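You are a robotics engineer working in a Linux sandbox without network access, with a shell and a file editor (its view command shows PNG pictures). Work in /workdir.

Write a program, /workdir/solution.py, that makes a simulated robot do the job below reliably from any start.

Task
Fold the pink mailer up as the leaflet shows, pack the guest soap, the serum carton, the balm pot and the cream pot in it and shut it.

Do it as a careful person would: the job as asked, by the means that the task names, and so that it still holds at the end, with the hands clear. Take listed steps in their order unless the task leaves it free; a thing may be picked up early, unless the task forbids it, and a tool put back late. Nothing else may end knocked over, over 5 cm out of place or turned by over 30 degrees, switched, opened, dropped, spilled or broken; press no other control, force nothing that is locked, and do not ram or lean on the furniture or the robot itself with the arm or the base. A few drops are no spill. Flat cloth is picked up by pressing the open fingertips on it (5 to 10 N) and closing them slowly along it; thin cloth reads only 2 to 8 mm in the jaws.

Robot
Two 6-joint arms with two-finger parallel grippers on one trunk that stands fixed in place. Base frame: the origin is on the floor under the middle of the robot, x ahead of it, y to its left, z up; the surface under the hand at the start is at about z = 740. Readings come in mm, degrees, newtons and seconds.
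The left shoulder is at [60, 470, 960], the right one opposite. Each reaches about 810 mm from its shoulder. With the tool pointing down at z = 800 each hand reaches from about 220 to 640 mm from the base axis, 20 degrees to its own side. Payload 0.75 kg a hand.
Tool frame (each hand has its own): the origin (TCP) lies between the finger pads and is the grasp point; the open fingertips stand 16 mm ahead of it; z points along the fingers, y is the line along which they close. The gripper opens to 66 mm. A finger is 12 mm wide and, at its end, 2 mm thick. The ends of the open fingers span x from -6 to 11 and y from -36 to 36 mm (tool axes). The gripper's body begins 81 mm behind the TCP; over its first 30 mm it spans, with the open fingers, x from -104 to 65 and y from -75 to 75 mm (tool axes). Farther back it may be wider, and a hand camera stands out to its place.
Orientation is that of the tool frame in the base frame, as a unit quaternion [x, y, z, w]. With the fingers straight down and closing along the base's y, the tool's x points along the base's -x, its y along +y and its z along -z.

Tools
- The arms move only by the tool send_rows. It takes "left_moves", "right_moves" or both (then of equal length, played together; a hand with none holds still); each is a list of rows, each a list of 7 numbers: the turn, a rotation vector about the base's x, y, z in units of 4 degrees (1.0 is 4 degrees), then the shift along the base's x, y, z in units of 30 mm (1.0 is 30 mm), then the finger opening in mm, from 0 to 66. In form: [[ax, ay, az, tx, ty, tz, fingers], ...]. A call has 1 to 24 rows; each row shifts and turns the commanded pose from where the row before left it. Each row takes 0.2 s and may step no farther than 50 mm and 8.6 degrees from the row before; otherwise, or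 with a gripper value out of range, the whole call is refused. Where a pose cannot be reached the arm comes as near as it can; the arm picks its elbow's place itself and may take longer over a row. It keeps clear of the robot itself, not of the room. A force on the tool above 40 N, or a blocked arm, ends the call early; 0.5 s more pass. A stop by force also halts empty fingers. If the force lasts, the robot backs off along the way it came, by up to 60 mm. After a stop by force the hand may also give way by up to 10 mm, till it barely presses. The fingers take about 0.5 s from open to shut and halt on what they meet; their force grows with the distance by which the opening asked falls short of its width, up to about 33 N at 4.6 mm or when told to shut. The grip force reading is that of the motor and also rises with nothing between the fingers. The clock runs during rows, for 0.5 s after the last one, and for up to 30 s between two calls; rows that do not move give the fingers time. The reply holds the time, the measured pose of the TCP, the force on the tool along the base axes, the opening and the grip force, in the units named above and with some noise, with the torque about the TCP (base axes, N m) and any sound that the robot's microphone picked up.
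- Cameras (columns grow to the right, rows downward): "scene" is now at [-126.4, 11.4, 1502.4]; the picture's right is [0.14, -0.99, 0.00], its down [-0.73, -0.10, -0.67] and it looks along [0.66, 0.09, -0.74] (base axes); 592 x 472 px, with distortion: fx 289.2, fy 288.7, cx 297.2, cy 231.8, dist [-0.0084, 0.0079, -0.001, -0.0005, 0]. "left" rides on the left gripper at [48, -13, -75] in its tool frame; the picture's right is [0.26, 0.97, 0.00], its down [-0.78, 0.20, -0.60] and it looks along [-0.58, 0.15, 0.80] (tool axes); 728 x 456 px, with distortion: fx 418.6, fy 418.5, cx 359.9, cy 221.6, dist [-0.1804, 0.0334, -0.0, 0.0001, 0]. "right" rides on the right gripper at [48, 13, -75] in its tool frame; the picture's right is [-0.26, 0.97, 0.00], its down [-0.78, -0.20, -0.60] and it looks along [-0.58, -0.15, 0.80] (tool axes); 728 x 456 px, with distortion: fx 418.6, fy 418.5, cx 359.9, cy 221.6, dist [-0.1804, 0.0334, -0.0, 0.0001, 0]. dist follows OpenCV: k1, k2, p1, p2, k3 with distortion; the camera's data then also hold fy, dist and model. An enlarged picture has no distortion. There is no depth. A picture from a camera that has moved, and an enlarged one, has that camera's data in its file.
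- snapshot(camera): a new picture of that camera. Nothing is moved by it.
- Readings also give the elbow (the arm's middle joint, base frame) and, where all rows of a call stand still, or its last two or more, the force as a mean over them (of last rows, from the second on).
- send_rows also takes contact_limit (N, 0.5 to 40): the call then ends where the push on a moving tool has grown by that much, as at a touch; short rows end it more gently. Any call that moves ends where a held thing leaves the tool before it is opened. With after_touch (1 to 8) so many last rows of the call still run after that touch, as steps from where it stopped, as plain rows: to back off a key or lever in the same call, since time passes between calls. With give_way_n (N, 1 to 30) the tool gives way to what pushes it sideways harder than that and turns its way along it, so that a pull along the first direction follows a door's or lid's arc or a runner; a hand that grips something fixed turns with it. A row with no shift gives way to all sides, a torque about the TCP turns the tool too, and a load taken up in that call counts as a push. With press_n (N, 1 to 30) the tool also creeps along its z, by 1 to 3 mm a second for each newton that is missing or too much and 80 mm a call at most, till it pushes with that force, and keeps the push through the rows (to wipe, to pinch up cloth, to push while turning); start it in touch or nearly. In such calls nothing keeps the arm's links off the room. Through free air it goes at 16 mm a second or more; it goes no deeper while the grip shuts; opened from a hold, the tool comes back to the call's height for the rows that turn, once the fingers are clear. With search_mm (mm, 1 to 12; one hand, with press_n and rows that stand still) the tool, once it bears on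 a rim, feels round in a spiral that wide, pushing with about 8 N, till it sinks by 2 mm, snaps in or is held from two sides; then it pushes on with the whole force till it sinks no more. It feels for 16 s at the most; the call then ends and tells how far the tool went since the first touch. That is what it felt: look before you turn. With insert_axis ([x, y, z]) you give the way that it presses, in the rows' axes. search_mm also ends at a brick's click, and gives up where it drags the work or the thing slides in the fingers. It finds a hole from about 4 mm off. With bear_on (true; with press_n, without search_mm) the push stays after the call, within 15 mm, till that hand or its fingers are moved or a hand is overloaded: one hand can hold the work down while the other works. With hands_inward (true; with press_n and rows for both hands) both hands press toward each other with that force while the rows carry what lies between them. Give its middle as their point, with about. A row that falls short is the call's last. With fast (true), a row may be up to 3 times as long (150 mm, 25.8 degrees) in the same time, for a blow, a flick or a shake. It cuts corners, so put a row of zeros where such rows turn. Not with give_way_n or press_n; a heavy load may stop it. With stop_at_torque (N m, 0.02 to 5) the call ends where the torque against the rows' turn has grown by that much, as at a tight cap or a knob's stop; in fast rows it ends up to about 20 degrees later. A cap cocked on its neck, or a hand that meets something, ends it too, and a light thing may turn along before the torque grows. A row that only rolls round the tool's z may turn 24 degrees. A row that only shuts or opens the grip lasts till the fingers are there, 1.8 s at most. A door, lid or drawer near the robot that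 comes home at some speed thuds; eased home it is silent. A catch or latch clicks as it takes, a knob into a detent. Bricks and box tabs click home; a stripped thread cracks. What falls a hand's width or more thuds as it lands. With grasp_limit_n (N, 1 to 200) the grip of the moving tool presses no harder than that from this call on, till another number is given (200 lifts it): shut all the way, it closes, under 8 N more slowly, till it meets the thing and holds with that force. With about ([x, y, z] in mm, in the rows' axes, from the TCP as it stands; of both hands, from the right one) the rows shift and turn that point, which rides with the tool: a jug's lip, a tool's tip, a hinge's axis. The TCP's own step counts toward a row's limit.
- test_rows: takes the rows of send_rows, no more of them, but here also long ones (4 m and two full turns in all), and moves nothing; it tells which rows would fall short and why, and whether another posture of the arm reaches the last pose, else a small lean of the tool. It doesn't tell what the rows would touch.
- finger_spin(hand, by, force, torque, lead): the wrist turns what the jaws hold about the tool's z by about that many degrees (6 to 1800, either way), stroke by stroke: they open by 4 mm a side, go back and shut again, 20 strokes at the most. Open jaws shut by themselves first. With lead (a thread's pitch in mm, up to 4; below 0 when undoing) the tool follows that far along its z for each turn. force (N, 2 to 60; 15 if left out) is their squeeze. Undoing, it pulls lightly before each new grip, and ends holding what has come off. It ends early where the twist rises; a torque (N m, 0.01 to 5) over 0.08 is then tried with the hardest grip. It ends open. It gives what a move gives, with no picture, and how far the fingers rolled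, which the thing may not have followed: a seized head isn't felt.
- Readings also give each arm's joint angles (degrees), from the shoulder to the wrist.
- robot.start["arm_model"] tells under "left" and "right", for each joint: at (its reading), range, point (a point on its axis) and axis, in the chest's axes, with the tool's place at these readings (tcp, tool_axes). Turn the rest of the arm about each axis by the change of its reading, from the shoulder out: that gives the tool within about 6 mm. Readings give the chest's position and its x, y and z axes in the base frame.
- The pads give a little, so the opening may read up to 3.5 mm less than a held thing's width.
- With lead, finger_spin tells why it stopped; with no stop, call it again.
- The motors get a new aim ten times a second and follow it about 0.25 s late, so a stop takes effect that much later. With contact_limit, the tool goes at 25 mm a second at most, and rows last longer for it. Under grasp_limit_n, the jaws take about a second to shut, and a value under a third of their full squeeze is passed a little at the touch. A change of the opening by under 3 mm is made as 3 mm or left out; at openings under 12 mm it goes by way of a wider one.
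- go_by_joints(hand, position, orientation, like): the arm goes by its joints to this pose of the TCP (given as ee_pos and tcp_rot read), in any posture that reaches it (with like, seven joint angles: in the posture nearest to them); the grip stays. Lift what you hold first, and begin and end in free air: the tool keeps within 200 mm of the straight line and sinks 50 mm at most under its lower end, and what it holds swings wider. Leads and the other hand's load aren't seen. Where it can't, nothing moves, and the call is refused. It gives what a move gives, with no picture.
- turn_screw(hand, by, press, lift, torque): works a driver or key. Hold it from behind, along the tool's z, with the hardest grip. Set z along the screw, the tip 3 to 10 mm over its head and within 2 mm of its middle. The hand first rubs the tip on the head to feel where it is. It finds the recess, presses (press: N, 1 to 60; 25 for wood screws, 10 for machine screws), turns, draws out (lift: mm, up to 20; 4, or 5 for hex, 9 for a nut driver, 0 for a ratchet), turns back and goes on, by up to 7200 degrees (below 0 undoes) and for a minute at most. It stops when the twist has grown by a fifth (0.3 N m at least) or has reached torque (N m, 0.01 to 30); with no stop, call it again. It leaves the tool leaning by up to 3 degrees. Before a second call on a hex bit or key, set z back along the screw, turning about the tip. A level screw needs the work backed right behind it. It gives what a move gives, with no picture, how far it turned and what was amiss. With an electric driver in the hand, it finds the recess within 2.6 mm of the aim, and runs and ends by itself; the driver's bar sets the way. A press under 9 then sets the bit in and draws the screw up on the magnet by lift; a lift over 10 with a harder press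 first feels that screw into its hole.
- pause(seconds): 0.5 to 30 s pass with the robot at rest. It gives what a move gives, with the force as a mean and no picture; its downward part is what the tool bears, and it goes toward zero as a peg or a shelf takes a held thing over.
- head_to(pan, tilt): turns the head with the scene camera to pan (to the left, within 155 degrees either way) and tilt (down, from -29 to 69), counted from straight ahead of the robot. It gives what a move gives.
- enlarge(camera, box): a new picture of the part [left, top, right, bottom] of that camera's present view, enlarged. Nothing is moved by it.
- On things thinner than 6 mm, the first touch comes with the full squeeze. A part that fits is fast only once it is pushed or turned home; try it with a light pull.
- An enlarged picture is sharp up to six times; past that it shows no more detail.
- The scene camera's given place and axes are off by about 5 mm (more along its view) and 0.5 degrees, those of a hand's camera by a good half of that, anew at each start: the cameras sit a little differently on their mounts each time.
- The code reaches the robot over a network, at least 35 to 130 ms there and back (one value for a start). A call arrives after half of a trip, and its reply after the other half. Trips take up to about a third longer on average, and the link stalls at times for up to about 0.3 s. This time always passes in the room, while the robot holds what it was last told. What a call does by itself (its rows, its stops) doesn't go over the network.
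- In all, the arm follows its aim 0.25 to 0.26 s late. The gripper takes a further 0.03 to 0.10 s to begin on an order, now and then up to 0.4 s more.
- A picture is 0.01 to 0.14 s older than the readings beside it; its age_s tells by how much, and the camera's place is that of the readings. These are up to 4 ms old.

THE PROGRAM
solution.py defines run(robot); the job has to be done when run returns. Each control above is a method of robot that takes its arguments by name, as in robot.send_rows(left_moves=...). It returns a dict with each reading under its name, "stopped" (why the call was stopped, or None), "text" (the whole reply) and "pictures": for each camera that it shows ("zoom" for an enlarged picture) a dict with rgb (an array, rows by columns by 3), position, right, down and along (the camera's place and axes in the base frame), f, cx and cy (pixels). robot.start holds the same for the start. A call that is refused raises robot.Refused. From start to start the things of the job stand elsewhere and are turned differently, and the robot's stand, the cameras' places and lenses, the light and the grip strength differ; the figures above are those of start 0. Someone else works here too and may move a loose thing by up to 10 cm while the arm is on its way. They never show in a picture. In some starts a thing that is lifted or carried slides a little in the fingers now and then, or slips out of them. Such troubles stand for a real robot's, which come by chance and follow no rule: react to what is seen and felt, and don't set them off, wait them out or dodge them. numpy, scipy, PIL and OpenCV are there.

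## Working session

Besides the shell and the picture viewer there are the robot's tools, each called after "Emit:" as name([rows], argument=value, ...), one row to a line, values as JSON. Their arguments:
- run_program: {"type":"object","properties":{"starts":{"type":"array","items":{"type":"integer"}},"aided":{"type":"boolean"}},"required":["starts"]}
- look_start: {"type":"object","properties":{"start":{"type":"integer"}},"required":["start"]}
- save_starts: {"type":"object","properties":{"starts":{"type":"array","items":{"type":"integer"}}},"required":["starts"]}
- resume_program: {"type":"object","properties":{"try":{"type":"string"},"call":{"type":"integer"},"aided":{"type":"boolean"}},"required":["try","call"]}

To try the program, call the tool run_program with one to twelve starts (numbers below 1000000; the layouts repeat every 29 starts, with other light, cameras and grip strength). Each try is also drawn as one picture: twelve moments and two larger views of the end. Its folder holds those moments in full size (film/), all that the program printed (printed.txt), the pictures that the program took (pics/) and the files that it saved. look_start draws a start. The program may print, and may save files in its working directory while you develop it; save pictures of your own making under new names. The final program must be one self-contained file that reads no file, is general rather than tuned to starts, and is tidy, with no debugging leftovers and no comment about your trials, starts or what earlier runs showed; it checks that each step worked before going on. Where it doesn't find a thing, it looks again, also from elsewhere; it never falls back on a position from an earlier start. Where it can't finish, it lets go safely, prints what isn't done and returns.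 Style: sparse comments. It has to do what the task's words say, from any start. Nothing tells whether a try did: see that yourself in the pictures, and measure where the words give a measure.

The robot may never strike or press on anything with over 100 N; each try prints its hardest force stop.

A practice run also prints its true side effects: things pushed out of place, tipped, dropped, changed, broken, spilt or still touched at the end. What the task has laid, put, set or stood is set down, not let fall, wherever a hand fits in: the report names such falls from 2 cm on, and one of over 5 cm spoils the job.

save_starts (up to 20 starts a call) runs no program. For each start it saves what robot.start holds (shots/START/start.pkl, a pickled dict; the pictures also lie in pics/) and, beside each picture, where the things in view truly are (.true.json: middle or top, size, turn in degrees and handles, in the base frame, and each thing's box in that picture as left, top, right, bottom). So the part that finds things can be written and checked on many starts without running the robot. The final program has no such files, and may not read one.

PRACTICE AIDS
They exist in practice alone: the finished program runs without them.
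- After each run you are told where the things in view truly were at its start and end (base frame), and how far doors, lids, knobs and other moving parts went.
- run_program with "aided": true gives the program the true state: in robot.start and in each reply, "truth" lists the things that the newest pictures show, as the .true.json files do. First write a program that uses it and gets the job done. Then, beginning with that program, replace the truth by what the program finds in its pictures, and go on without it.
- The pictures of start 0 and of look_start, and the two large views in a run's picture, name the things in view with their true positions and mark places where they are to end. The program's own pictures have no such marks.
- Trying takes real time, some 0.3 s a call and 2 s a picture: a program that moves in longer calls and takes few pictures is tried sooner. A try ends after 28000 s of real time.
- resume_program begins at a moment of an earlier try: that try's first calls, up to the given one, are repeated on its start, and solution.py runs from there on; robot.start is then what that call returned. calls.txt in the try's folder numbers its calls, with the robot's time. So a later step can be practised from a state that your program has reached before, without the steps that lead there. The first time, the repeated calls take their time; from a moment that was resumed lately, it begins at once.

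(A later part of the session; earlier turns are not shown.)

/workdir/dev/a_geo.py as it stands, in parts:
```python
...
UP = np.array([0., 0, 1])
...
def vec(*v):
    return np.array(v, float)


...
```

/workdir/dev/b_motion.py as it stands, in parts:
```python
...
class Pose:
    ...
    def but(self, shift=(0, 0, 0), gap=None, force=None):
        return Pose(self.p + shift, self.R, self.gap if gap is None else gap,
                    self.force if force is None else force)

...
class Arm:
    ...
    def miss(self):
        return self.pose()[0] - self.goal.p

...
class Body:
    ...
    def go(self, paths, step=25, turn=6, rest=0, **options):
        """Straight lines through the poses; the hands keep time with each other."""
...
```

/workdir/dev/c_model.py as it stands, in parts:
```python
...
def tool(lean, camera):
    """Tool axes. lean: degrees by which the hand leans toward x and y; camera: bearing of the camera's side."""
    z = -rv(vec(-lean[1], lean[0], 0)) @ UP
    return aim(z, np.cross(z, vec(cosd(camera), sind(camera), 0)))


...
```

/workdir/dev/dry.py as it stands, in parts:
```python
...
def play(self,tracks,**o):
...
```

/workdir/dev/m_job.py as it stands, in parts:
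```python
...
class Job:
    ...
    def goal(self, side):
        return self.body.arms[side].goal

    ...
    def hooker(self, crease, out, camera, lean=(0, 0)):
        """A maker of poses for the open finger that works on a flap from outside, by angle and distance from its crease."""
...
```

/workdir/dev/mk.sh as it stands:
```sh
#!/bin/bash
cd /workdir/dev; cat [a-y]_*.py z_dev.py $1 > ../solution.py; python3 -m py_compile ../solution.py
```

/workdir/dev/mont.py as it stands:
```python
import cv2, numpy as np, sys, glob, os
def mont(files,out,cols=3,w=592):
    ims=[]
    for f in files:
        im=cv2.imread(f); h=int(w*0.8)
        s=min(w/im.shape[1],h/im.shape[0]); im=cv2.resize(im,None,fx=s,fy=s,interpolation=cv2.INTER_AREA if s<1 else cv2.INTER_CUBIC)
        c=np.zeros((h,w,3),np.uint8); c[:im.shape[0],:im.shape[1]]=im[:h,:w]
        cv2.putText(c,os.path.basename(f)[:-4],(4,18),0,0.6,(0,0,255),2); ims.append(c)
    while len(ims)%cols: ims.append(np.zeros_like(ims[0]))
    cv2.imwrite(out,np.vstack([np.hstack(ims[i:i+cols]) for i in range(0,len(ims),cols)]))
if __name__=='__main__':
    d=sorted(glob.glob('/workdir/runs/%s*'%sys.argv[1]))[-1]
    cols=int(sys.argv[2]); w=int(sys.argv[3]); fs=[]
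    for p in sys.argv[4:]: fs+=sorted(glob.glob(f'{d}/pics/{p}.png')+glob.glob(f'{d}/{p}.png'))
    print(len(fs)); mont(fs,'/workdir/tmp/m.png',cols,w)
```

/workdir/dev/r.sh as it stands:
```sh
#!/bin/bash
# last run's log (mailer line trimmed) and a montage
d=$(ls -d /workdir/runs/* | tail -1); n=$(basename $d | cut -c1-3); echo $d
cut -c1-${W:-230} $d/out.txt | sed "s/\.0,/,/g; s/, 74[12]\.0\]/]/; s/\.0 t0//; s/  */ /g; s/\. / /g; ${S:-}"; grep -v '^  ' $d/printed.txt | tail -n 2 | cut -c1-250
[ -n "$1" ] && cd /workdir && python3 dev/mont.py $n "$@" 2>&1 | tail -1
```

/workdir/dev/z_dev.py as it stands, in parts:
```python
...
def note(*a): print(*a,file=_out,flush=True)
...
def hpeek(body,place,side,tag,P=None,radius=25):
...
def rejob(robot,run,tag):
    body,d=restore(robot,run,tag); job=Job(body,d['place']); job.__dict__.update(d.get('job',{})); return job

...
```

```bash
cd /workdir/dev; cat d_vis.py e_cal.py m_job.py z_dev.py e11.py
```

```text
# ---------------------------------------------------------------- seeing


BLANK_EDGES = [
    [(0, -103.3), (5.5, -104.8), (9.5, -108.8), (11, -114.3), (90, -114.3), (90.3, -112.2), (117.7, -110.5),
     (142.5, -96.6), (142.5, -63.8), (138.8, -60.1)],
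    [(152.1, -53.9), (214.4, -50.6), (214.4, -41)], [(214.4, -18.5), (214.4, 18.5)],
    [(214.4, 41), (214.4, 50.6), (152.1, 53.9)],
    [(138.8, 60.1), (142.5, 63.8), (142.5, 96.6), (117.7, 110.5), (90.3, 112.2)],
    [(90.2, 119), (98.5, 122.9), (107, 129.5), (115, 138.4), (123, 149.7), (131, 163.5), (131, 200.1),
     (82.7, 217.2), (82.5, 223.9), (77.4, 224), (77.4, 254), (75.7, 262.3), (70.6, 269.7), (64, 274),
     (55.5, 275.8), (0, 275.8)],
    [(84.5, 17.7), (84.5, 41.7)], [(89.4, 41.7), (89.4, 17.7)],
    [(84.5, -41.7), (84.5, -17.7)], [(89.4, -17.7), (89.4, -41.7)]]


def blank_outline(step=4):
    points, normals = [], []
    for line in BLANK_EDGES:
        for a, b in zip(np.array(line, float), np.array(line[1:], float)):
            length = np.linalg.norm(b - a)
            if length < 6:
                continue
            n, d = int(max(1, (length - 3) // step)), (b - a) / length
            for t in (np.arange(n) + .5) / n:
                p = a + d * (1.5 + t * (length - 3))
                for s in (1, -1):
                    points.append([s * p[0], p[1], CARD])
                    normals.append([s * d[1], -d[0], 0])
    return np.array(points), np.array(normals)


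def sample(image, uv):
    u = uv.reshape(len(uv), -1, 2).astype(np.float32)
    got = cv2.remap(image, u[..., 0], u[..., 1], cv2.INTER_LINEAR, borderMode=cv2.BORDER_REPLICATE)
    return got.reshape(uv.shape[:-1] + image.shape[2:])


class View:
    """A picture with its lens and the pose of its camera."""

    def __init__(self, picture):
        self.rgb = np.asarray(picture['rgb'])
        self.size = vec(*self.rgb.shape[1::-1])
        self.focal = vec(picture['f'], picture.get('fy', picture['f']))
        self.centre = vec(picture['cx'], picture['cy'])
        self.dist = None if picture.get('dist') is None else np.array(picture['dist'], float)
        self.t = vec(*picture['position'])
        self.R = Rotation.from_matrix(np.stack([picture[k] for k in ('right', 'down', 'along')], 1)).as_matrix()
        self.given = (self.t, self.R)

    def project(self, P, t=None, R=None):
        V = (P - (self.t if t is None else t)) @ (self.R if R is None else R)
        xy = V[..., :2] / np.maximum(V[..., 2:], 5)
        if self.dist is not None:
            k1, k2, p1, p2, k3 = self.dist
            x, y = xy[..., 0], xy[..., 1]
            r = np.minimum(x * x + y * y, 2.5)
            s = 1 + r * (k1 + r * (k2 + r * k3))
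            xy = np.stack([x * s + 2 * p1 * x * y + p2 * (r + 2 * x * x),
                           y * s + p1 * (r + 2 * y * y) + 2 * p2 * x * y], -1)
        return self.centre + self.focal * xy

    def inside(self, uv, margin=4):
        return np.all((uv > margin) & (uv < self.size - 1 - margin), -1)

    def box(self, P, radius):
        """The part of the picture that shows a ball round P."""
        half = min(radius * self.focal[0] / ((P - self.t) @ self.R[:, 2]), self.size[1] / 2) * self.size / self.size[1]
        low = np.clip(self.project(P) - half, 0, self.size - 2 * half)
        return [*low, *(low + 2 * half)]


def pink_and_blue(rgb):
    r, g, b = np.moveaxis(cv2.GaussianBlur(rgb.astype(np.float32), (0, 0), .8), 2, 0)
    pink = (r - g > .045 * r) & (b - g > .015 * r) & (r > .82 * b) & (r > 90) & (g > .55 * r)
    blue = (b - r > .17 * b) & (g > r) & (b > g) & (b > 80)
    return pink, blue


def fit_blank(view, t, R):
    """The camera's pose in the frame of the flat blank, from a guess of it."""
    P, N = blank_outline()
    slot = (np.abs(P[:, 0]) < 90) & (np.abs(P[:, 1]) < 45)
    pink, blue = pink_and_blue(view.rgb)
    kind = cv2.GaussianBlur(pink.astype(np.float32) - blue, (0, 0), 1)
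    red = view.rgb[..., 0].astype(np.float32)

    def pixels(x, Q):
        return view.project(Q, t + x[3:], R @ rv(x[:3]))

    x = np.zeros(6)
    for reach in (70, 45, 25, 14, 8, 4, 3, 3):
        uv = pixels(x, P)
        n = (pixels(x, P + np.cross(UP, N) * .5) - uv)[:, ::-1] * [1, -1]
        n /= np.linalg.norm(n, axis=1)[:, None] + 1e-9
        n *= np.sign(((pixels(x, P + N * .5) - uv) * n).sum(1))[:, None]
        if reach > 4:
            s = np.arange(-reach - 4, reach + 5.)
            v = sample(kind, uv[:, None] + s[:, None] * n[:, None])
            g, s = v[:, :-8] - v[:, 8:], s[4:-4]
            g = (g > 1.3) * (g - .3 * np.abs(s) / reach)
            w = (g > 0) & (np.abs(s - s[g.argmax(1), None]) < 5)
            ok = (g.max(1) > 0) & ~slot
        else:
            s = np.arange(-reach, reach + .01, .25)
            v = sample(red, uv[:, None] + s[:, None] * n[:, None])
            g, s = v[:, :-4] - v[:, 4:], s[2:-2]
            w = np.maximum(g - .6 * g.max(1)[:, None], 0) * (np.abs(s - s[g.argmax(1), None]) < 1.7)
            beyond = np.where(slot, sample(red, uv + 7 * n) > 70, sample(kind, uv + 7 * n) < -.3)
            ok = (g.max(1) > 6) & (sample(kind, uv - 3 * n) > .5) & beyond
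        ok &= view.inside(uv)
        if ok.sum() < 30:
            return None
        edge = (uv + ((w * s).sum(1) / (w.sum(1) + 1e-6))[:, None] * n)[ok]
        prior = vec(.1, .1, .1, .03, .03, .03) * (reach if reach > 4 else .3)
        fit = least_squares(lambda y: np.r_[((pixels(y, P[ok]) - edge) * n[ok]).sum(1), y * prior], x,
                            loss='cauchy', f_scale=max(.4, reach / 6), max_nfev=12)
        x = fit.x
    good = (np.abs(fit.fun[:-6]) < .8).sum()
    if good < 70 or good < .7 * ok.sum():
        return None
    return t + x[3:], R @ rv(x[:3]), fit.jac.T @ fit.jac


def hand_camera(side, q, offset, mount, given):
    """True pose of a hand's camera from its given pose."""
    (p0, R0), (p1, R1) = fk(side, q), fk(side, q + offset)
    turn = R1 @ R0.T
    return p1 + turn @ (given[0] - p0) + R1 @ mount[:3], turn @ given[1] @ rv(mount[3:])


def fit_arms(shots, guess):
    """Joint offsets and camera mounts of both arms and the blank's x, y and yaw, from views of the blank."""
    spread = np.tile(vec(1.5, .3, .4, 3, 1.5, 3, 3, 3, 3, .3, .3, .3), 2)
    first = {'left': 0, 'right': 12}

    def misfit(x):
        origin, M = vec(x[24], x[25], TABLE), rz(x[26])
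        out = [x[:24] / spread]
        for side, q, given, (t, R, weight) in shots:
            k = first[side]
            tc, Rc = hand_camera(side, q, x[k:k + 6], x[k + 6:k + 12], given)
            out.append(weight @ np.r_[logr(R.T @ M.T @ Rc), (tc - origin) @ M - t])
        return np.concatenate(out)

    floor = np.diag(vec(.06, .06, .06, .35, .35, .35) ** 2)
    shots = [(s, q, g, (t, R, np.linalg.cholesky(np.linalg.inv(.25 * np.linalg.inv(info) + floor)).T))
             for s, q, g, (t, R, info) in shots]
    fit = least_squares(misfit, np.r_[np.zeros(24), guess], loss='soft_l1', f_scale=2)
    return {s: fit.x[k:k + 12] for s, k in first.items()}, fit.x[24:], np.sqrt(np.mean(fit.fun[24:] ** 2))


HAND_POINTS = np.array([[0, 35, 16], [0, -35, 16], [-110, 22, -90], [-110, -22, -90], [-85, 0, -135], [66, 13, -85],
                        [66, -13, -85], [20, 75, -75], [-20, 75, -75], [20, -75, -75], [-20, -75, -75],
                        [0, 30, -200], [0, -30, -200]], float)
PARK = {s: Pose(vec(330, 450 * k, 1060), DOWN, 66) for s, k in SIDE.items()}


def survey_poses(side, place):
    """Varied postures whose camera shows the blank."""
    M, origin, k = rz(place[2]), vec(place[0], place[1], TABLE), SIDE[side]
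    eye, sight = vec(49, -13 * k, -75), unit([-.45, .13 * k, .9])
    rng, found = np.random.default_rng(0), []
    for _ in range(6000):
        R = rz(rng.uniform(-180, 180)) @ ry(rng.uniform(0, 55)) @ rz(rng.uniform(-180, 180)) @ DOWN
        if (R @ sight)[2] > -.7:
            continue
        p = origin + M @ vec(0, 35, 0) - R @ (sight * rng.uniform(280, 350) + eye)
        q, B = ik(side, p, R), p + HAND_POINTS @ R.T
        if q is None or slack(q) < 12 or q[4] < 25 or abs(q[3]) > 70 or abs(q[5]) > 130 or B[:, 2].min() < 860:
            continue
        if np.any((B[:, 0] < 220) & (B[:, 2] < 900)) or np.any((B[:, 0] > 430) & (B[:, 1] > 20) & (B[:, 2] < 1050)):
            continue
        found.append((q, Pose(p, R, 66)))
        if len(found) == 150:
            break
    Q = np.array([q for q, _ in found]) * vec(1, 1, 1, 1.5, 1.5, .7)
    chosen = [int(np.linalg.norm(Q - Q.mean(0), axis=1).argmin())]
    while len(chosen) < min(6, len(found)):
        chosen.append(int(np.linalg.norm(Q[:, None] - Q[chosen], axis=2).min(1).argmax()))
    return [found[i][1] for i in sorted(chosen, key=lambda i: Q[i, 5] * k)]


def calibrate(body, place):
    shots = []
    for side, arm in body.arms.items():
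        for pose in survey_poses(side, place):
            body.swing({side: pose})
            view = View(body.look(side))
            M, origin = rz(place[2]), vec(place[0], place[1], TABLE)
            fit = fit_blank(view, (view.t - origin) @ M, M.T @ view.R)
            if fit is not None:
                shots.append((side, arm.q.copy(), view.given, fit))
        body.swing({side: PARK[side]})
    errors, place, rms = fit_arms(shots, place)
    for side, arm in body.arms.items():
        arm.offset, arm.mount = errors[side][:6], errors[side][6:]
        arm.goal = Pose(*fk(side, arm.target + arm.offset), 66)
    note('cal', len(shots), rms, errors, place)
    return place


# ---------------------------------------------------------------- the job

OTHER = {'left': 'right', 'right': 'left'}
WORK = vec(385, -110, -120)


def natural(side, P):
    """Tool axes for a fingertip at P: upright, or leaning back as far as the reach needs."""
    back = unit((shoulder(side) - P)[:2])
    for lean in range(0, 41, 2):
        R = tool(lean * back, atand(back[1], back[0]))
        if np.linalg.norm(P - (HAND + 16.5) * R[:, 2] - shoulder(side)) < 565:
            return R


class Job:
    def __init__(self, body, place):
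        self.body, self.place = body, np.array(place, float)
        self.angles = {name: 0.0 for name in PANELS}

    def tip(self, p, R, gap=0.0, finger=0, force=(0, 0, 0)):
        return tip_pose(self.place, p, R, gap, finger, force)

    def goal(self, side):
        return self.body.arms[side].goal

    def rise(self, *sides, by=60, gap=None):
        """Takes the load off and lifts the hands straight up."""
        free = {s: self.goal(s).but(force=(0, 0, 0)) for s in sides}
        self.body.go({s: [g, g.but((0, 0, by), gap)] for s, g in free.items()})

    def bear(self, poses, force, height=50):
        """Brings shut fingertips down on the card and presses with them; tells how much higher they found it."""
        self.body.swing({s: p.but((0, 0, height)) for s, p in poses.items()})
        self.body.go({s: p.but((0, 0, 8)) for s, p in poses.items()}, rest=1)
        self.body.settle(*poses, within=2)
        self.body.go({s: [p, p.but(force=-14 * UP)] for s, p in poses.items()}, step=3, rest=1)
        found = {s: self.body.arms[s].miss()[2] * UP for s in poses}
        self.body.go({s: p.but(found[s], force=-force * UP) for s, p in poses.items()}, rest=1)
        return found

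    def grip_poses(self, grips, place):
        M, origin = frame(place)
        poses = {}
        for side, (x, y) in grips.items():
            P = origin + M @ vec(x, y, CARD)
            R = natural(side, P)
            if R is None or P[0] < 262:
                return None
            poses[side] = Pose(P - 16.5 * R[:, 2], R)
        return poses

    def slide(self, grips, target, force=20):
        count = int(max(np.linalg.norm((target - self.place)[:2]) / 10, abs(target - self.place)[2] / 3, 3))
        steps = [self.grip_poses(grips, p) for p in np.linspace(self.place, target, count + 1)]
        found = self.bear(steps[0], force)
        paths = {}
        for s in grips:
            track = [step[s].but(found[s]) for step in steps]
            paths[s] = [b.but(force=.4 * force * unit(b.p - a.p) - force * UP) for a, b in zip(track, track[1:])]
            paths[s] += [paths[s][-1], track[-1].but(force=-force * UP)]
        self.body.go(paths)
        self.rise(*grips, by=80)
        self.place = target.copy()

    def arrange(self, target, within):
        """Slides the flat blank to where both hands can work on it."""
        both = {'left': (-130, -15), 'right': (125, 20)}
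        for _ in range(5):
            off = target - self.place
            if np.hypot(off[0], off[1]) < within and abs(off[2]) < within / 3:
                return
            shift = vec(off[0], off[1] - 10, 0)
            part = next((t for t in np.linspace(0, 1, 6) if self.grip_poses(both, self.place + t * shift)), 1)
            if part > 0:
                self.slide({'right': (45, 25)}, self.place + min(1, part + .2) * shift)
            else:
                self.slide(both, target)
            self.locate()
        raise Failed('the blank does not slide into place')

    def on(self, panel, x, y, off=0.0, **angles):
        """A point of a panel, off its middle plane toward the inside, and the panel's axes."""
        R, t = fold({**self.angles, **{k.replace('_', ' '): v for k, v in angles.items()}})[panel]
        return R @ vec(x, y, CARD / 2 + off) + t, R

    def hold(self, side, x, y, lean, camera):
        self.bear({side: self.tip((x, y, CARD), tool(lean, camera))}, 21)

    def hooker(self, crease, out, camera, lean=(0, 0)):
        """A maker of poses for the open finger that works on a flap from outside, by angle and distance from its crease."""
        out = vec(*out, 0)

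        def at(angle, r, tilt, push=0, down=0, gap=62, up=0):
            R = rv(tilt * np.cross(UP, out)) @ tool(lean, camera)
            way = cosd(angle) * out + sind(angle) * UP
            return self.tip(vec(*crease, up) + r * way, R, gap, np.sign(R[:, 1] @ out), -push * way - down * UP)
        return at

    def hook(self, side, at, r, tilt, push):
        """Sets the finger on the table and against the edge at r, while the other hand holds against it.
        Tells by how much the finger stands off its aim."""
        body, other = self.body, OTHER[side]
        body.go({side: at(0, r + 4, tilt, up=7)}, rest=1)
        body.settle(side)
        body.go({side: [at(0, r + 4, tilt), at(0, r + 4, tilt, 0, 2), at(0, r - 1, tilt, 2, 3)]}, step=3)
        last, held = at(0, r - 1, tilt, push, 3), self.goal(other)
        body.go({side: last, other: held.but(force=held.force[2] * UP - .6 * last.force * vec(1, 1, 0))}, rest=2)
        return body.arms[side].miss() * vec(1, 1, 0)

import pickle, os, glob
np.set_printoptions(precision=2, suppress=True, linewidth=170)
_out=open('out.txt','a')
def note(*a): print(*a,file=_out,flush=True)
_call=Body.call; CALLS=[0]; LOG=[]
def _logged(self,name,**k):
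    r=_call(self,name,**k); CALLS[0]+=1; return r
Body.call=_logged
def checkpoint(body,tag,**extra):
    pickle.dump(dict(arms={s:{**{k:v for k,v in a.__dict__.items() if k!='lens'},'goal':a.goal.__dict__} for s,a in body.arms.items()},calls=CALLS[0],**extra),open(f'ck_{tag}.pkl','wb')); note('== checkpoint',tag,'call',CALLS[0])
def restore(robot,run,tag):
    d=pickle.load(open(glob.glob(f'/workdir/runs/{run}*/ck_{tag}.pkl')[0],'rb'))
    body=Body.__new__(Body); body.robot=robot; body.reply=robot.start; body.arms={}
    for s,v in d['arms'].items():
        a=Arm.__new__(Arm); a.__dict__.update(v); a.goal=Pose(**v['goal']); body.arms[s]=a
    CALLS[0]=d['calls']; return body,d
def thing(r,name):
    for t in r.get('truth') or []:
        if t['name']==name: return t
def angles(r):
    o=[f"{t['name'][12:].replace('left ','L').replace('right ','R').replace(' wall','').replace(' ','')}={t['now']:.{int(abs(t['now'])<5)}f}" for t in r.get('truth') or [] if 'now' in t and abs(t['now'])>=0.5]
    m=thing(r,'pink mailer')
    return ' '.join(o)+(f" | {m['centre']} {m['yaw']} t{m['tilt']}" if m else '')
SC=[]
def peek(body,place,tag,radius=150,at=(0,0,30)):
    if not SC: SC.append(View(body.look('scene')))
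    r=body.call('enlarge',camera='scene',box=[int(v) for v in SC[0].box(vec(place[0],place[1],TABLE)+rz(place[2])@vec(*at),radius)])
    M=rz(place[2])
    note(CALLS[0],tag,angles(r),*[f"{s[0]}: miss{(a.miss()@M).round(1)} F{(a.felt@M).round(0)} g{a.gap:.0f}" for s,a in body.arms.items() if a.pose()[0][2]<980])
    im=r['pictures']['zoom']['rgb'][:,:,::-1].copy(); os.makedirs('v',exist_ok=True); cv2.imwrite(f'v/{CALLS[0]:03d}_{tag.replace(" ","_")}.png',im)
    return r
def begin(robot):
    body=Body(robot); m=thing(robot.start,'pink mailer')
    for s in SIDE: body.home(s,PARK[s])
    place=calibrate(body,vec(m['centre'][0],m['centre'][1],m['yaw']))
    checkpoint(body,'cal',place=place); return body,place
def hpeek(body,place,side,tag,P=None,radius=25):
    a=body.arms[side]; M=rz(place[2]); O=vec(place[0],place[1],TABLE)
    if P is None: r=body.call('snapshot',camera=side); im=r['pictures'][side]['rgb']
    else:
        if not hasattr(a,'lens'): a.lens=View(body.look(side)); a.lens.rel=((a.lens.t-a.read_pose[0])@a.read_pose[1],a.read_pose[1].T@a.lens.R)
        a.lens.t,a.lens.R=a.lens.rel
        r=body.call('enlarge',camera=side,box=[int(v) for v in a.lens.box(vec(*P),radius)]); im=r['pictures']['zoom']['rgb']
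    p,R=a.pose()
    note(CALLS[0],tag,angles(r),f"P{((p+R@vec(*(P if P is not None else (0,0,16.5)))-O)@M).round(1)} miss{(a.miss()@M).round(1)} F{(a.felt@M).round(0)} g{a.gap:.1f}")
    os.makedirs('v',exist_ok=True); cv2.imwrite(f'v/{CALLS[0]:03d}_{tag.replace(" ","_")}.png',im[:,:,::-1].copy())
    return r
def short(n): return n[12:].replace('wall top','top').replace(' wall','').replace('lid wing','wing').replace(' flap','')
def true_place(r,angles=None):
    m=thing(r,'pink mailer')
    if not m: return None
    A=dict(angles or {}); T={short(t['name']):t for t in r['truth'] if 'now' in t}; A.update({n:t['now'] for n,t in T.items()})
    F=fold(A); P=[(0,0)]; Q=[m['centre'][:2]]
    for n,t in T.items():
        o=np.array(PANELS[n][3]); c=vec(*(o.min(0)+o.max(0))/2,1.4); P.append((F[n][0]@c+F[n][1])[:2]); Q.append(t['centre'][:2])
    P,Q=np.array(P),np.array(Q)
    if len(P)<4: return vec(*m['centre'][:2],m['yaw'])
    return least_squares(lambda x:(x[:2]+P@rz(x[2])[:2,:2].T-Q).ravel(),vec(*m['centre'][:2],m['yaw']),loss='cauchy',f_scale=.6).x
def _locate(self,tag='loc',radius=190,at=(0,20,40)):
    r=peek(self.body,self.place,tag,radius,at)
    for t in r.get('truth') or []:
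        if 'now' in t: self.angles[short(t['name'])]=t['now']
    p=true_place(r,self.angles)
    if p is not None: self.place=p+getattr(self,'delta',0)
    return r
Job.locate=_locate
def ck(job,tag): checkpoint(job.body,tag,place=job.place,job={k:v for k,v in job.__dict__.items() if k not in('body','scene')})
def rejob(robot,run,tag):
    body,d=restore(robot,run,tag); job=Job(body,d['place']); job.__dict__.update(d.get('job',{})); return job

def prepare(robot):
    body=Body(robot); job=Job(body,true_place(robot.start))
    for s in SIDE: body.home(s,PARK[s])
    job.locate('start'); job.arrange(WORK,25); body.swing(PARK); job.locate()
    p=calibrate(body,job.place); job.delta=p-job.place; job.place=p; note('delta',job.delta); job.arrange(WORK,7); body.swing(PARK); job.locate(); ck(job,'work'); return job
def run(robot):
    job=rejob(robot,'026','work'); body=job.body; L=lambda t:job.locate(t,150,(0,-40,30)); a=body.arms['left']
    job.hold('right',-12,8,(30,14),200); L('held')
    at=job.hooker((-22,-56.5),(0,-1),180); f=-np.sign(tool((0,0),180)[1,1])
    H=lambda t:hpeek(body,job.place,'left',t,(0,f*31,14),16)
    body.swing({'left':at(0,62,4,up=60)}); off=job.hook('left',at,57.8,4,8); H('hooked'); ck(job,'hook')
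    body.play({'left':[at(x,57,4+x/4,7).but(off) for x in (0,4,10,20,32,45)]}); H('45')
    body.go({'left':[at(55,48,18),at(65,45,20)]}); H('65'); 
    body.go({'left':[at(45,45,20),at(25,48,20),at(25,65,20)]}); L('flicked'); ck(job,'flick')
```

Emit:
resume_program(try="026_start24", call=64, aided=true)

```text
start 24: the program ran to its end; ended at 151 s after 21 calls; force stops 0; side effects: gift box is still touched; picture: runs/034_start24/film.png
truly, at the start (base frame, mm): pink mailer middle [257.0, -28.0, 741.0], turned -62.0 degrees; guest soap middle [352.0, 307.0, 758.0], turned 2.0 degrees; pink mailer inside top [261.0, -26.0, 743.0], turned -62.0 degrees; serum carton middle [441.0, 403.0, 759.0], turned -7.0 degrees; balm pot middle [445.0, 307.0, 757.0], turned 8.0 degrees; cream pot middle [351.0, 403.0, 759.0], turned -14.0 degrees; pink mailer back wall middle [333.0, 13.0, 741.0], turned to -0.0 degrees (shut 90.0, open 0.0); pink mailer left back ear middle [277.0, 113.0, 741.0], turned to 0.0 degrees (shut 90.0, open 0.0); pink mailer left outer wall middle [199.0, 80.0, 741.0], turned to -0.0 degrees (shut 90.0, open 0.0); pink mailer lid middle [406.0, 53.0, 741.0], turned to -0.0 degrees (shut 90.0, open 0.0); pink mailer front wall middle [183.0, -69.0, 741.0], turned to 0.0 degrees (shut 90.0, open 0.0); pink mailer left lid wing middle [358.0, 144.0, 741.0], turned to 0.0 degrees (shut 90.0, open 0.0); pink mailer right back ear middle [386.0, -89.0, 741.0], turned to 0.0 degrees (shut 90.0, open 0.0); pink mailer right outer wall middle [316.0, -136.0, 741.0], turned to -0.0 degrees (shut 90.0, open 0.0); pink mailer right lid wing middle [456.0, -38.0, 741.0], turned to 0.0 degrees (shut 90.0, open 0.0); pink mailer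 right wall top middle [331.0, -164.0, 741.0], turned to 0.0 degrees (shut 90.0, open 0.0)
truly, at the end (base frame, mm): pink mailer middle [383.0, -114.0, 741.0], turned -120.0 degrees; guest soap middle [352.0, 307.0, 758.0], turned 2.0 degrees; pink mailer inside top [387.0, -116.0, 743.0], turned -120.0 degrees; cream pot middle [351.0, 403.0, 759.0], turned -14.0 degrees; pink mailer front wall middle [309.0, -71.0, 742.0], turned to 0.1 degrees (shut 90.0, open 0.0); pink mailer back wall middle [457.0, -156.0, 741.0], turned to 0.0 degrees (shut 90.0, open 0.0); pink mailer left front ear middle [367.0, 28.0, 742.0], turned to 0.0 degrees (shut 90.0, open 0.0); pink mailer left outer wall middle [444.0, -7.0, 741.0], turned to 0.0 degrees (shut 90.0, open 0.0); pink mailer right outer wall middle [322.0, -220.0, 742.0], turned to 0.0 degrees (shut 90.0, open 0.0); pink mailer left back ear middle [513.0, -56.0, 742.0], turned to 0.1 degrees (shut 90.0, open 0.0); pink mailer right back ear middle [399.0, -255.0, 742.0], turned to 0.0 degrees (shut 90.0, open 0.0); pink mailer right front ear middle [253.0, -172.0, 742.0], turned to 0.0 degrees (shut 90.0, open 0.0); pink mailer lid middle [530.0, -198.0, 741.0], turned to -0.0 degrees (shut 90.0, open 0.0); pink mailer right wall top middle [306.0, -248.0, 742.0], turned to 0.4 degrees (shut 90.0, open 0.0); pink mailer left inner wall middle [476.0, 48.0, 742.0], turned to 0.0 degrees (shut 90.0, open 0.0); pink mailer left lid wing middle [582.0, -109.0, 742.0], turned to 0.0 degrees (shut 90.0, open 0.0)
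truly, parts that move: pink mailer back wall turns from 90 (shut) to 0 (open) degrees: -0 at the start, -0 to -0 on the way, 0 at the end; pink mailer left back ear turns from 90 (shut) to 0 (open) degrees: 0 at the start, 0 to 0.1 on the way, 0.1 at the end; pink mailer left outer wall turns from 90 (shut) to 0 (open) degrees: -0 at the start, -0 to -0 on the way, 0 at the end; pink mailer lid turns from 90 (shut) to 0 (open) degrees: -0 at the start, -0 to -0 on the way, -0 at the end; pink mailer front wall turns from 90 (shut) to 0 (open) degrees: 0 at the start, 0 to 0.1 on the way, 0.1 at the end; pink mailer left lid wing turns from 90 (shut) to 0 (open) degrees: 0 at the start, 0 to 0 on the way, 0 at the end; pink mailer right back ear turns from 90 (shut) to 0 (open) degrees: 0 at the start, 0 to 0 on the way, 0 at the end; pink mailer right outer wall turns from 90 (shut) to 0 (open) degrees: -0 at the start, -0 to -0 on the way, 0 at the end
```

```bash
cd /workdir; dev/r.sh 3 520 'v/*'
```

```text
/workdir/runs/034_start24
71 held | [383, -114] -120 r: miss[-1.3 0.6 -0.1] F[-4 -1 20.] g0
79 hooked | [383, -114] -120 P[ -24.6 -114.6 1.8] miss[-2.4 -1.5 -1 ] F[ 3 -7 -1.] g63.8
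== checkpoint hook call 79
81 45 | [383, -114] -120 P[-37.1 -91.5 38.6] miss[-13 6.9 -4.3] F[ 3 4 -0.] g62.0
83 65 | [383, -114] -120 P[-23 -75.8 44.2] miss[-0.9 0.2 0.9] F[-2 -3 2.] g62.0
85 flicked | [383, -114] -120 l: miss[-0.2 1.2 1.2] F[ 1 3 -1.] g62 r: miss[-1 0.7 0 ] F[-2 7 22.] g0
== checkpoint flick call 85
5
```

View /workdir/tmp/m.png

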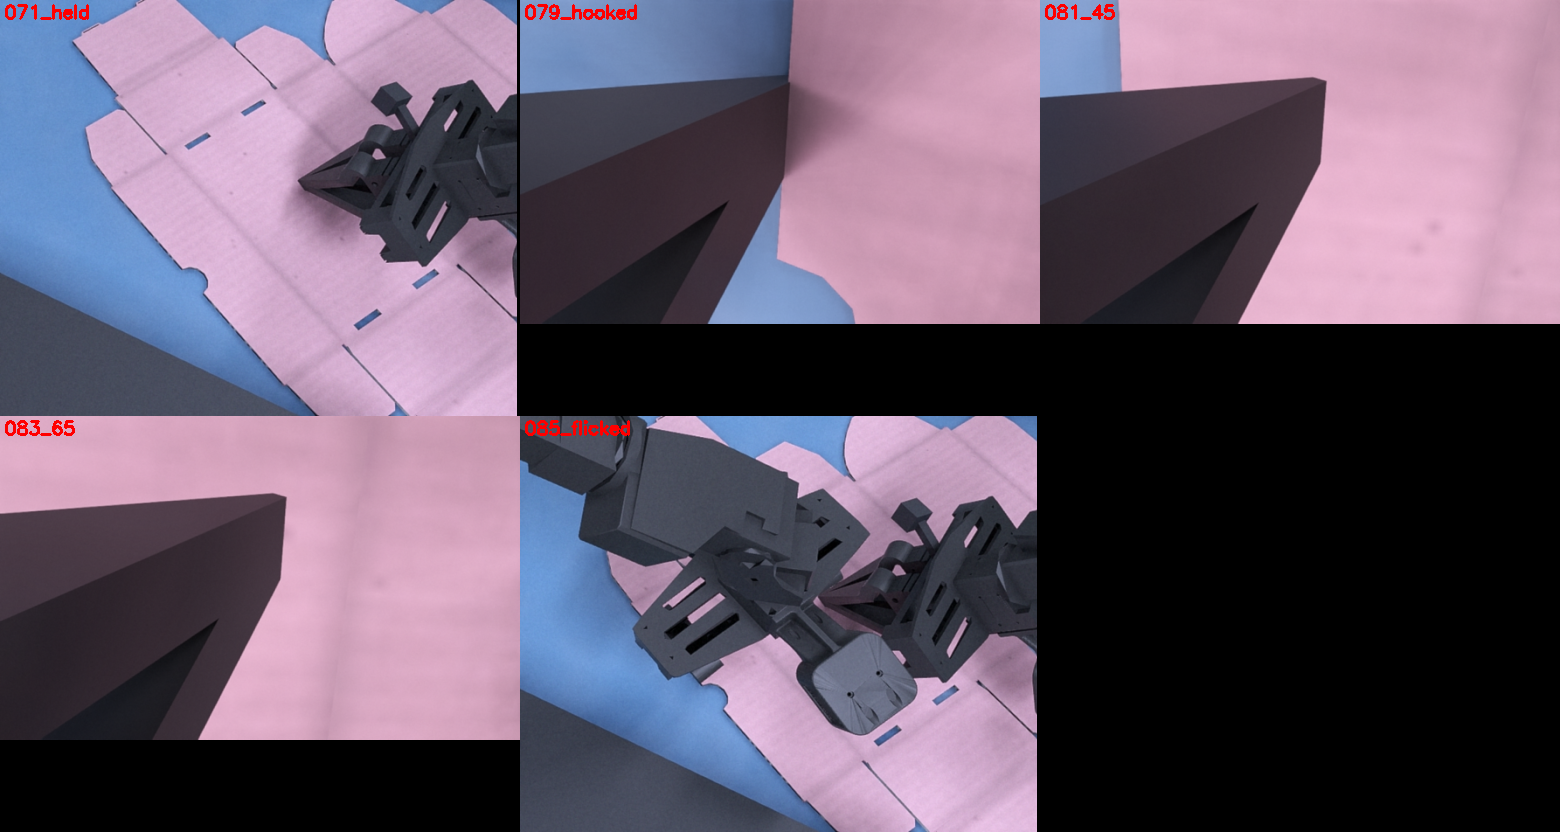

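```bash
cd /workdir/dev; cat > e12.py <<'E'
def run(robot):
    job=rejob(robot,'034','hook'); body=job.body; a=body.arms['left']
    at=job.hooker((-22,-56.5),(0,-1),180); f=-np.sign(tool((0,0),180)[1,1])
    H=lambda t:hpeek(body,job.place,'left',t,(0,f*a.gap/2,16.5),10)
    off=a.miss()*vec(1,1,0)
    for x in (0,1.5,3,4.5,6,8,11):
        body.play({'left':[at(x,57,4+x/4,8).but(off)]}); H('a%.1f'%x); note('   q',a.q-a.target)
E
./mk.sh e12.py
```

```text
(no output)
```

Emit:
resume_program(try="034_start24", call=79, aided=true)

```text
start 24: the program ran to its end; ended at 153 s after 15 calls; force stops 0; side effects: gift box is still touched; gift box front is still touched; picture: runs/035_start24/film.png
truly, at the start (base frame, mm): pink mailer middle [257.0, -28.0, 741.0], turned -62.0 degrees; guest soap middle [352.0, 307.0, 758.0], turned 2.0 degrees; pink mailer inside top [261.0, -26.0, 743.0], turned -62.0 degrees; serum carton middle [441.0, 403.0, 759.0], turned -7.0 degrees; balm pot middle [445.0, 307.0, 757.0], turned 8.0 degrees; cream pot middle [351.0, 403.0, 759.0], turned -14.0 degrees; pink mailer back wall middle [333.0, 13.0, 741.0], turned to -0.0 degrees (shut 90.0, open 0.0); pink mailer left back ear middle [277.0, 113.0, 741.0], turned to 0.0 degrees (shut 90.0, open 0.0); pink mailer left outer wall middle [199.0, 80.0, 741.0], turned to -0.0 degrees (shut 90.0, open 0.0); pink mailer lid middle [406.0, 53.0, 741.0], turned to -0.0 degrees (shut 90.0, open 0.0); pink mailer front wall middle [183.0, -69.0, 741.0], turned to 0.0 degrees (shut 90.0, open 0.0); pink mailer left lid wing middle [358.0, 144.0, 741.0], turned to 0.0 degrees (shut 90.0, open 0.0); pink mailer right back ear middle [386.0, -89.0, 741.0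], turned to 0.0 degrees (shut 90.0, open 0.0); pink mailer right outer wall middle [316.0, -136.0, 741.0], turned to -0.0 degrees (shut 90.0, open 0.0); pink mailer right lid wing middle [456.0, -38.0, 741.0], turned to 0.0 degrees (shut 90.0, open 0.0); pink mailer right wall top middle [331.0, -164.0, 741.0], turned to 0.0 degrees (shut 90.0, open 0.0)
truly, at the end (base frame, mm): pink mailer middle [383.0, -114.0, 741.0], turned -120.0 degrees; guest soap middle [352.0, 307.0, 758.0], turned 2.0 degrees; pink mailer inside top [387.0, -116.0, 743.0], turned -120.0 degrees; cream pot middle [351.0, 403.0, 759.0], turned -14.0 degrees; pink mailer front wall middle [309.0, -72.0, 746.0], turned to 8.4 degrees (shut 90.0, open 0.0); pink mailer back wall middle [457.0, -156.0, 741.0], turned to 0.0 degrees (shut 90.0, open 0.0); pink mailer left front ear middle [367.0, 28.0, 746.0], turned to 0.0 degrees (shut 90.0, open 0.0); pink mailer left outer wall middle [444.0, -8.0, 741.0], turned to 0.0 degrees (shut 90.0, open 0.0); pink mailer right outer wall middle [322.0, -220.0, 742.0], turned to 0.0 degrees (shut 90.0, open 0.0); pink mailer right back ear middle [399.0, -255.0, 742.0], turned to 0.0 degrees (shut 90.0, open 0.0); pink mailer right front ear middle [253.0, -172.0, 746.0], turned to 0.0 degrees (shut 90.0, open 0.0); pink mailer lid middle [530.0, -198.0, 741.0], turned to -0.0 degrees (shut 90.0, open 0.0); pink mailer right wall top middle [306.0, -248.0, 742.0], turned to 0.4 degrees (shut 90.0, open 0.0); pink mailer left inner wall middle [476.0, 48.0, 742.0], turned to 0.0 degrees (shut 90.0, open 0.0); pink mailer left lid wing middle [582.0, -109.0, 742.0], turned to 0.0 degrees (shut 90.0, open 0.0); pink mailer right lid wing middle [480.0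, -288.0, 742.0], turned to 0.0 degrees (shut 90.0, open 0.0)
truly, parts that move: pink mailer back wall turns from 90 (shut) to 0 (open) degrees: -0 at the start, -0 to -0 on the way, 0 at the end; pink mailer left back ear turns from 90 (shut) to 0 (open) degrees: 0 at the start, 0 to 0.1 on the way, 0.1 at the end; pink mailer left outer wall turns from 90 (shut) to 0 (open) degrees: -0 at the start, -0 to -0 on the way, 0 at the end; pink mailer lid turns from 90 (shut) to 0 (open) degrees: -0 at the start, -0 to -0 on the way, -0 at the end; pink mailer front wall turns from 90 (shut) to 0 (open) degrees: 0 at the start, 0 to 8.4 on the way, 8.4 at the end; pink mailer left lid wing turns from 90 (shut) to 0 (open) degrees: 0 at the start, 0 to 0 on the way, 0 at the end; pink mailer right back ear turns from 90 (shut) to 0 (open) degrees: 0 at the start, 0 to 0 on the way, 0 at the end; pink mailer right outer wall turns from 90 (shut) to 0 (open) degrees: -0 at the start, -0 to -0 on the way, 0 at the end
```

```bash
cd /workdir; dev/r.sh 4 380 'v/*'
```

```text
/workdir/runs/035_start24
82 a0.0 front=2.6 | [383, -114] -120 P[ -24.5 -115.4 1.7] miss[-0.1 -0.4 1.7] F[ 7 -2 -2.] g63.0
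 q [ 0.01 -0.34 0.33 -0.1 -0.06 0.17]
84 a1.5 front=2.6 | [383, -114] -120 P[ -24.4 -115.4 1.8] miss[-0.3 -0.3 0.1] F[ 4 -2 -3.] g63.0
 q [ 0.1 0.1 -0.24 -0.32 0.39 -0.16]
86 a3.0 front=4.3 | [383, -114] -120 P[ -24.4 -115.4 3.8] miss[-0.5 -0.4 0.7] F[ 5 -1 -3.] g63.0
 q [ 0.22 -0.36 0.58 -0.64 -0.36 -0.08]
88 a4.5 front=5 | [383, -114] -120 P[ -24.6 -115.6 4.5] miss[-0.4 -0.7 -0 ] F[ 6 -1 -2.] g63.0
 q [ 0.1 -0.25 0.5 -0.36 -0.3 0.11]
90 a6.0 front=6 | [383, -114] -120 P[ -24.4 -115.2 5.1] miss[-0.3 -0.5 -1.1] F[ 5 -0 -3.] g63.0
 q [ 0.18 -0.01 0.21 -0.58 -0.18 0.13]
92 a8.0 front=7 | [383, -114] -120 P[ -24.4 -115.1 5.9] miss[-0.2 -0.6 -2.2] F[ 6 -0 -2.] g63.0
 q [ 0.05 0.26 -0.12 -0.21 0.1 -0.24]
94 a11.0 front=8 | [383, -114] -120 P[ -24.6 -114.8 7.7] miss[-0.6 -0.8 -3.4] F[ 5 0 -4.] g62.8
 q [ 0.16 0.34 -0.01 -0.52 -0.04 -0.16]
7
```

```bash
cd /workdir/dev; cat > e12.py <<'E'
def run(robot):
    job=rejob(robot,'034','hook'); body=job.body; a=body.arms['left']
    at=job.hooker((-22,-56.5),(0,-1),180); f=-np.sign(tool((0,0),180)[1,1])
    H=lambda t:hpeek(body,job.place,'left',t,(0,f*a.gap/2,16.5),10)
    off=a.miss()*vec(1,1,0)
    for x in (0,6,11,14,17,20,24,28,33,40):
        body.play({'left':[at(x,57,4+x/4,8).but(off)]}); H('a%.1f'%x)
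E
./mk.sh e12.py
```

```text
(no output)
```

Emit:
resume_program(try="034_start24", call=79, aided=true)

```text
start 24: the program ran to its end; ended at 155 s after 21 calls; force stops 0; side effects: gift box is still touched; picture: runs/036_start24/film.png
truly, at the start (base frame, mm): pink mailer middle [257.0, -28.0, 741.0], turned -62.0 degrees; guest soap middle [352.0, 307.0, 758.0], turned 2.0 degrees; pink mailer inside top [261.0, -26.0, 743.0], turned -62.0 degrees; serum carton middle [441.0, 403.0, 759.0], turned -7.0 degrees; balm pot middle [445.0, 307.0, 757.0], turned 8.0 degrees; cream pot middle [351.0, 403.0, 759.0], turned -14.0 degrees; pink mailer back wall middle [333.0, 13.0, 741.0], turned to -0.0 degrees (shut 90.0, open 0.0); pink mailer left back ear middle [277.0, 113.0, 741.0], turned to 0.0 degrees (shut 90.0, open 0.0); pink mailer left outer wall middle [199.0, 80.0, 741.0], turned to -0.0 degrees (shut 90.0, open 0.0); pink mailer lid middle [406.0, 53.0, 741.0], turned to -0.0 degrees (shut 90.0, open 0.0); pink mailer front wall middle [183.0, -69.0, 741.0], turned to 0.0 degrees (shut 90.0, open 0.0); pink mailer left lid wing middle [358.0, 144.0, 741.0], turned to 0.0 degrees (shut 90.0, open 0.0); pink mailer right back ear middle [386.0, -89.0, 741.0], turned to 0.0 degrees (shut 90.0, open 0.0); pink mailer right outer wall middle [316.0, -136.0, 741.0], turned to -0.0 degrees (shut 90.0, open 0.0); pink mailer right lid wing middle [456.0, -38.0, 741.0], turned to 0.0 degrees (shut 90.0, open 0.0); pink mailer right wall top middle [331.0, -164.0, 741.0], turned to 0.0 degrees (shut 90.0, open 0.0)
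truly, at the end (base frame, mm): pink mailer middle [383.0, -114.0, 741.0], turned -120.0 degrees; guest soap middle [352.0, 307.0, 758.0], turned 2.0 degrees; pink mailer inside top [387.0, -116.0, 743.0], turned -120.0 degrees; cream pot middle [351.0, 403.0, 759.0], turned -14.0 degrees; pink mailer front wall middle [309.0, -71.0, 742.0], turned to 0.1 degrees (shut 90.0, open 0.0); pink mailer back wall middle [457.0, -156.0, 741.0], turned to 0.0 degrees (shut 90.0, open 0.0); pink mailer left front ear middle [367.0, 28.0, 742.0], turned to 0.0 degrees (shut 90.0, open 0.0); pink mailer left outer wall middle [444.0, -7.0, 741.0], turned to 0.0 degrees (shut 90.0, open 0.0); pink mailer right outer wall middle [322.0, -220.0, 742.0], turned to 0.0 degrees (shut 90.0, open 0.0); pink mailer right back ear middle [399.0, -255.0, 742.0], turned to 0.0 degrees (shut 90.0, open 0.0); pink mailer right front ear middle [253.0, -172.0, 742.0], turned to 0.0 degrees (shut 90.0, open 0.0); pink mailer lid middle [530.0, -198.0, 741.0], turned to -0.0 degrees (shut 90.0, open 0.0); pink mailer right wall top middle [306.0, -248.0, 742.0], turned to 0.4 degrees (shut 90.0, open 0.0); pink mailer left inner wall middle [476.0, 48.0, 742.0], turned to 0.0 degrees (shut 90.0, open 0.0); pink mailer left lid wing middle [582.0, -109.0, 742.0], turned to 0.0 degrees (shut 90.0, open 0.0); pink mailer right lid wing middle [480.0, -288.0, 742.0], turned to 0.0 degrees (shut 90.0, open 0.0)
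truly, parts that move: pink mailer back wall turns from 90 (shut) to 0 (open) degrees: -0 at the start, -0 to -0 on the way, 0 at the end; pink mailer left back ear turns from 90 (shut) to 0 (open) degrees: 0 at the start, 0 to 0 on the way, 0 at the end; pink mailer left outer wall turns from 90 (shut) to 0 (open) degrees: -0 at the start, -0 to -0 on the way, 0 at the end; pink mailer lid turns from 90 (shut) to 0 (open) degrees: -0 at the start, -0 to -0 on the way, -0 at the end; pink mailer front wall turns from 90 (shut) to 0 (open) degrees: 0 at the start, 0 to 6 on the way, 0.1 at the end; pink mailer left lid wing turns from 90 (shut) to 0 (open) degrees: 0 at the start, 0 to 0 on the way, 0 at the end; pink mailer right back ear turns from 90 (shut) to 0 (open) degrees: 0 at the start, 0 to 0 on the way, 0 at the end; pink mailer right outer wall turns from 90 (shut) to 0 (open) degrees: -0 at the start, -0 to -0 on the way, 0 at the end
```

```bash
cd /workdir; dev/r.sh 5 310 'v/*'
```

```text
/workdir/runs/036_start24
82 a0.0 front=2.6 | [383, -114] -120 P[ -24.5 -115.3 1.7] miss[-0.1 -0.3 1.7] F[ 6 -2 -2.] g63.0
84 a6.0 front=6 | [383, -114] -120 P[ -24.4 -115.1 5.2] miss[-0.4 -0.3 -0.8] F[ 5 -1 -3.] g63.0
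86 a11.0 | [383, -114] -120 P[ -35.9 -102.9 14.5] miss[-12.2 10.2 4 ] F[ 2 3 -2.] g62.0
88 a14.0 | [383, -114] -120 P[-39.7 -98.1 17.2] miss[-15.9 14.3 3.9] F[ 2 5 -1.] g62.0
90 a17.0 | [383, -114] -120 P[-40.7 -97 18.8] miss[-17.1 14.6 2.5] F[ 3 3 -1.] g62.0
92 a20.0 | [383, -114] -120 P[-40.7 -97.1 20.9] miss[-17.1 13.7 1.6] F[ 2 5 -2.] g62.0
94 a24.0 | [383, -114] -120 P[-40.7 -95.9 22.6] miss[-17.1 13.4 -0.4] F[ 2 4 -2.] g62.0
96 a28.0 | [383, -114] -120 P[-40.4 -95.9 25.8] miss[-16.5 11.7 -0.9] F[ 3 4 -1.] g62.0
98 a33.0 | [383, -114] -120 P[-39.9 -94.6 28.3] miss[-16 10.6 -2.7] F[ 3 4 -1.] g62.0
100 a40.0 | [383, -114] -120 P[-39 -93 31.7] miss[-15 8.1 -5 ] F[ 3 4 -1.] g62.0
10
```

```bash
cd /workdir/dev; cat > e12.py <<'E'
def run(robot):
    job=rejob(robot,'034','hook'); body=job.body; a=body.arms['left']
    at=job.hooker((-22,-56.5),(0,-1),180); f=-np.sign(tool((0,0),180)[1,1])
    H=lambda t:hpeek(body,job.place,'left',t,(0,f*a.gap/2,16.5),10)
    P=14; last,held=at(0,57,4,P,3),job.goal('right')
    body.go({'left':last,'right':held.but(force=held.force[2]*UP-.6*last.force*vec(1,1,0))},rest=1); H('P')
    off=a.miss()*vec(1,1,0)
    for x in ((0,4,8),(12,),(16,),(20,),(26,),(33,),(40,)):
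        body.play({'left':[at(k,57,4+k/4,P).but(off) for k in x]}); H('a%.1f'%x[-1])
E
./mk.sh e12.py
```

```text
(no output)
```

Emit:
resume_program(try="034_start24", call=79, aided=true)

```text
start 24: the program ran to its end; ended at 155 s after 17 calls; force stops 0; side effects: gift box is still touched; picture: runs/037_start24/film.png
truly, at the start (base frame, mm): pink mailer middle [257.0, -28.0, 741.0], turned -62.0 degrees; guest soap middle [352.0, 307.0, 758.0], turned 2.0 degrees; pink mailer inside top [261.0, -26.0, 743.0], turned -62.0 degrees; serum carton middle [441.0, 403.0, 759.0], turned -7.0 degrees; balm pot middle [445.0, 307.0, 757.0], turned 8.0 degrees; cream pot middle [351.0, 403.0, 759.0], turned -14.0 degrees; pink mailer back wall middle [333.0, 13.0, 741.0], turned to -0.0 degrees (shut 90.0, open 0.0); pink mailer left back ear middle [277.0, 113.0, 741.0], turned to 0.0 degrees (shut 90.0, open 0.0); pink mailer left outer wall middle [199.0, 80.0, 741.0], turned to -0.0 degrees (shut 90.0, open 0.0); pink mailer lid middle [406.0, 53.0, 741.0], turned to -0.0 degrees (shut 90.0, open 0.0); pink mailer front wall middle [183.0, -69.0, 741.0], turned to 0.0 degrees (shut 90.0, open 0.0); pink mailer left lid wing middle [358.0, 144.0, 741.0], turned to 0.0 degrees (shut 90.0, open 0.0); pink mailer right back ear middle [386.0, -89.0, 741.0], turned to 0.0 degrees (shut 90.0, open 0.0); pink mailer right outer wall middle [316.0, -136.0, 741.0], turned to -0.0 degrees (shut 90.0, open 0.0); pink mailer right lid wing middle [456.0, -38.0, 741.0], turned to 0.0 degrees (shut 90.0, open 0.0); pink mailer right wall top middle [331.0, -164.0, 741.0], turned to 0.0 degrees (shut 90.0, open 0.0)
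truly, at the end (base frame, mm): pink mailer middle [385.0, -115.0, 741.0], turned -122.0 degrees; guest soap middle [352.0, 307.0, 758.0], turned 2.0 degrees; pink mailer inside top [388.0, -117.0, 743.0], turned -122.0 degrees; cream pot middle [351.0, 403.0, 759.0], turned -14.0 degrees; pink mailer front wall middle [312.0, -70.0, 742.0], turned to 0.0 degrees (shut 90.0, open 0.0); pink mailer back wall middle [458.0, -160.0, 742.0], turned to 0.0 degrees (shut 90.0, open 0.0); pink mailer left front ear middle [374.0, 27.0, 742.0], turned to 0.0 degrees (shut 90.0, open 0.0); pink mailer left outer wall middle [449.0, -11.0, 742.0], turned to 0.1 degrees (shut 90.0, open 0.0); pink mailer right outer wall middle [320.0, -219.0, 742.0], turned to 0.2 degrees (shut 90.0, open 0.0); pink mailer right back ear middle [396.0, -257.0, 742.0], turned to 0.0 degrees (shut 90.0, open 0.0); pink mailer right front ear middle [253.0, -168.0, 742.0], turned to 0.0 degrees (shut 90.0, open 0.0); pink mailer left inner wall middle [483.0, 44.0, 742.0], turned to 0.0 degrees (shut 90.0, open 0.0); pink mailer right wall top middle [303.0, -247.0, 742.0], turned to 0.3 degrees (shut 90.0, open 0.0); pink mailer lid middle [529.0, -204.0, 742.0], turned to -0.0 degrees (shut 90.0, open 0.0); pink mailer left lid wing middle [584.0, -117.0, 742.0], turned to 0.0 degrees (shut 90.0, open 0.0); pink mailer right inner wall middle [287.0, -274.0, 742.0], turned to -0.0 degrees (shut 90.0, open 0.0)
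truly, parts that move: pink mailer back wall turns from 90 (shut) to 0 (open) degrees: -0 at the start, -0 to -0 on the way, 0 at the end; pink mailer left back ear turns from 90 (shut) to 0 (open) degrees: 0 at the start, 0 to 0 on the way, 0 at the end; pink mailer left outer wall turns from 90 (shut) to 0 (open) degrees: -0 at the start, -0 to 0.1 on the way, 0.1 at the end; pink mailer lid turns from 90 (shut) to 0 (open) degrees: -0 at the start, -0 to -0 on the way, -0 at the end; pink mailer front wall turns from 90 (shut) to 0 (open) degrees: 0 at the start, 0 to 10.4 on the way, 0 at the end; pink mailer left lid wing turns from 90 (shut) to 0 (open) degrees: 0 at the start, 0 to 0 on the way, 0 at the end; pink mailer right back ear turns from 90 (shut) to 0 (open) degrees: 0 at the start, 0 to 0 on the way, 0 at the end; pink mailer right outer wall turns from 90 (shut) to 0 (open) degrees: -0 at the start, -0 to 0.2 on the way, 0.2 at the end
```

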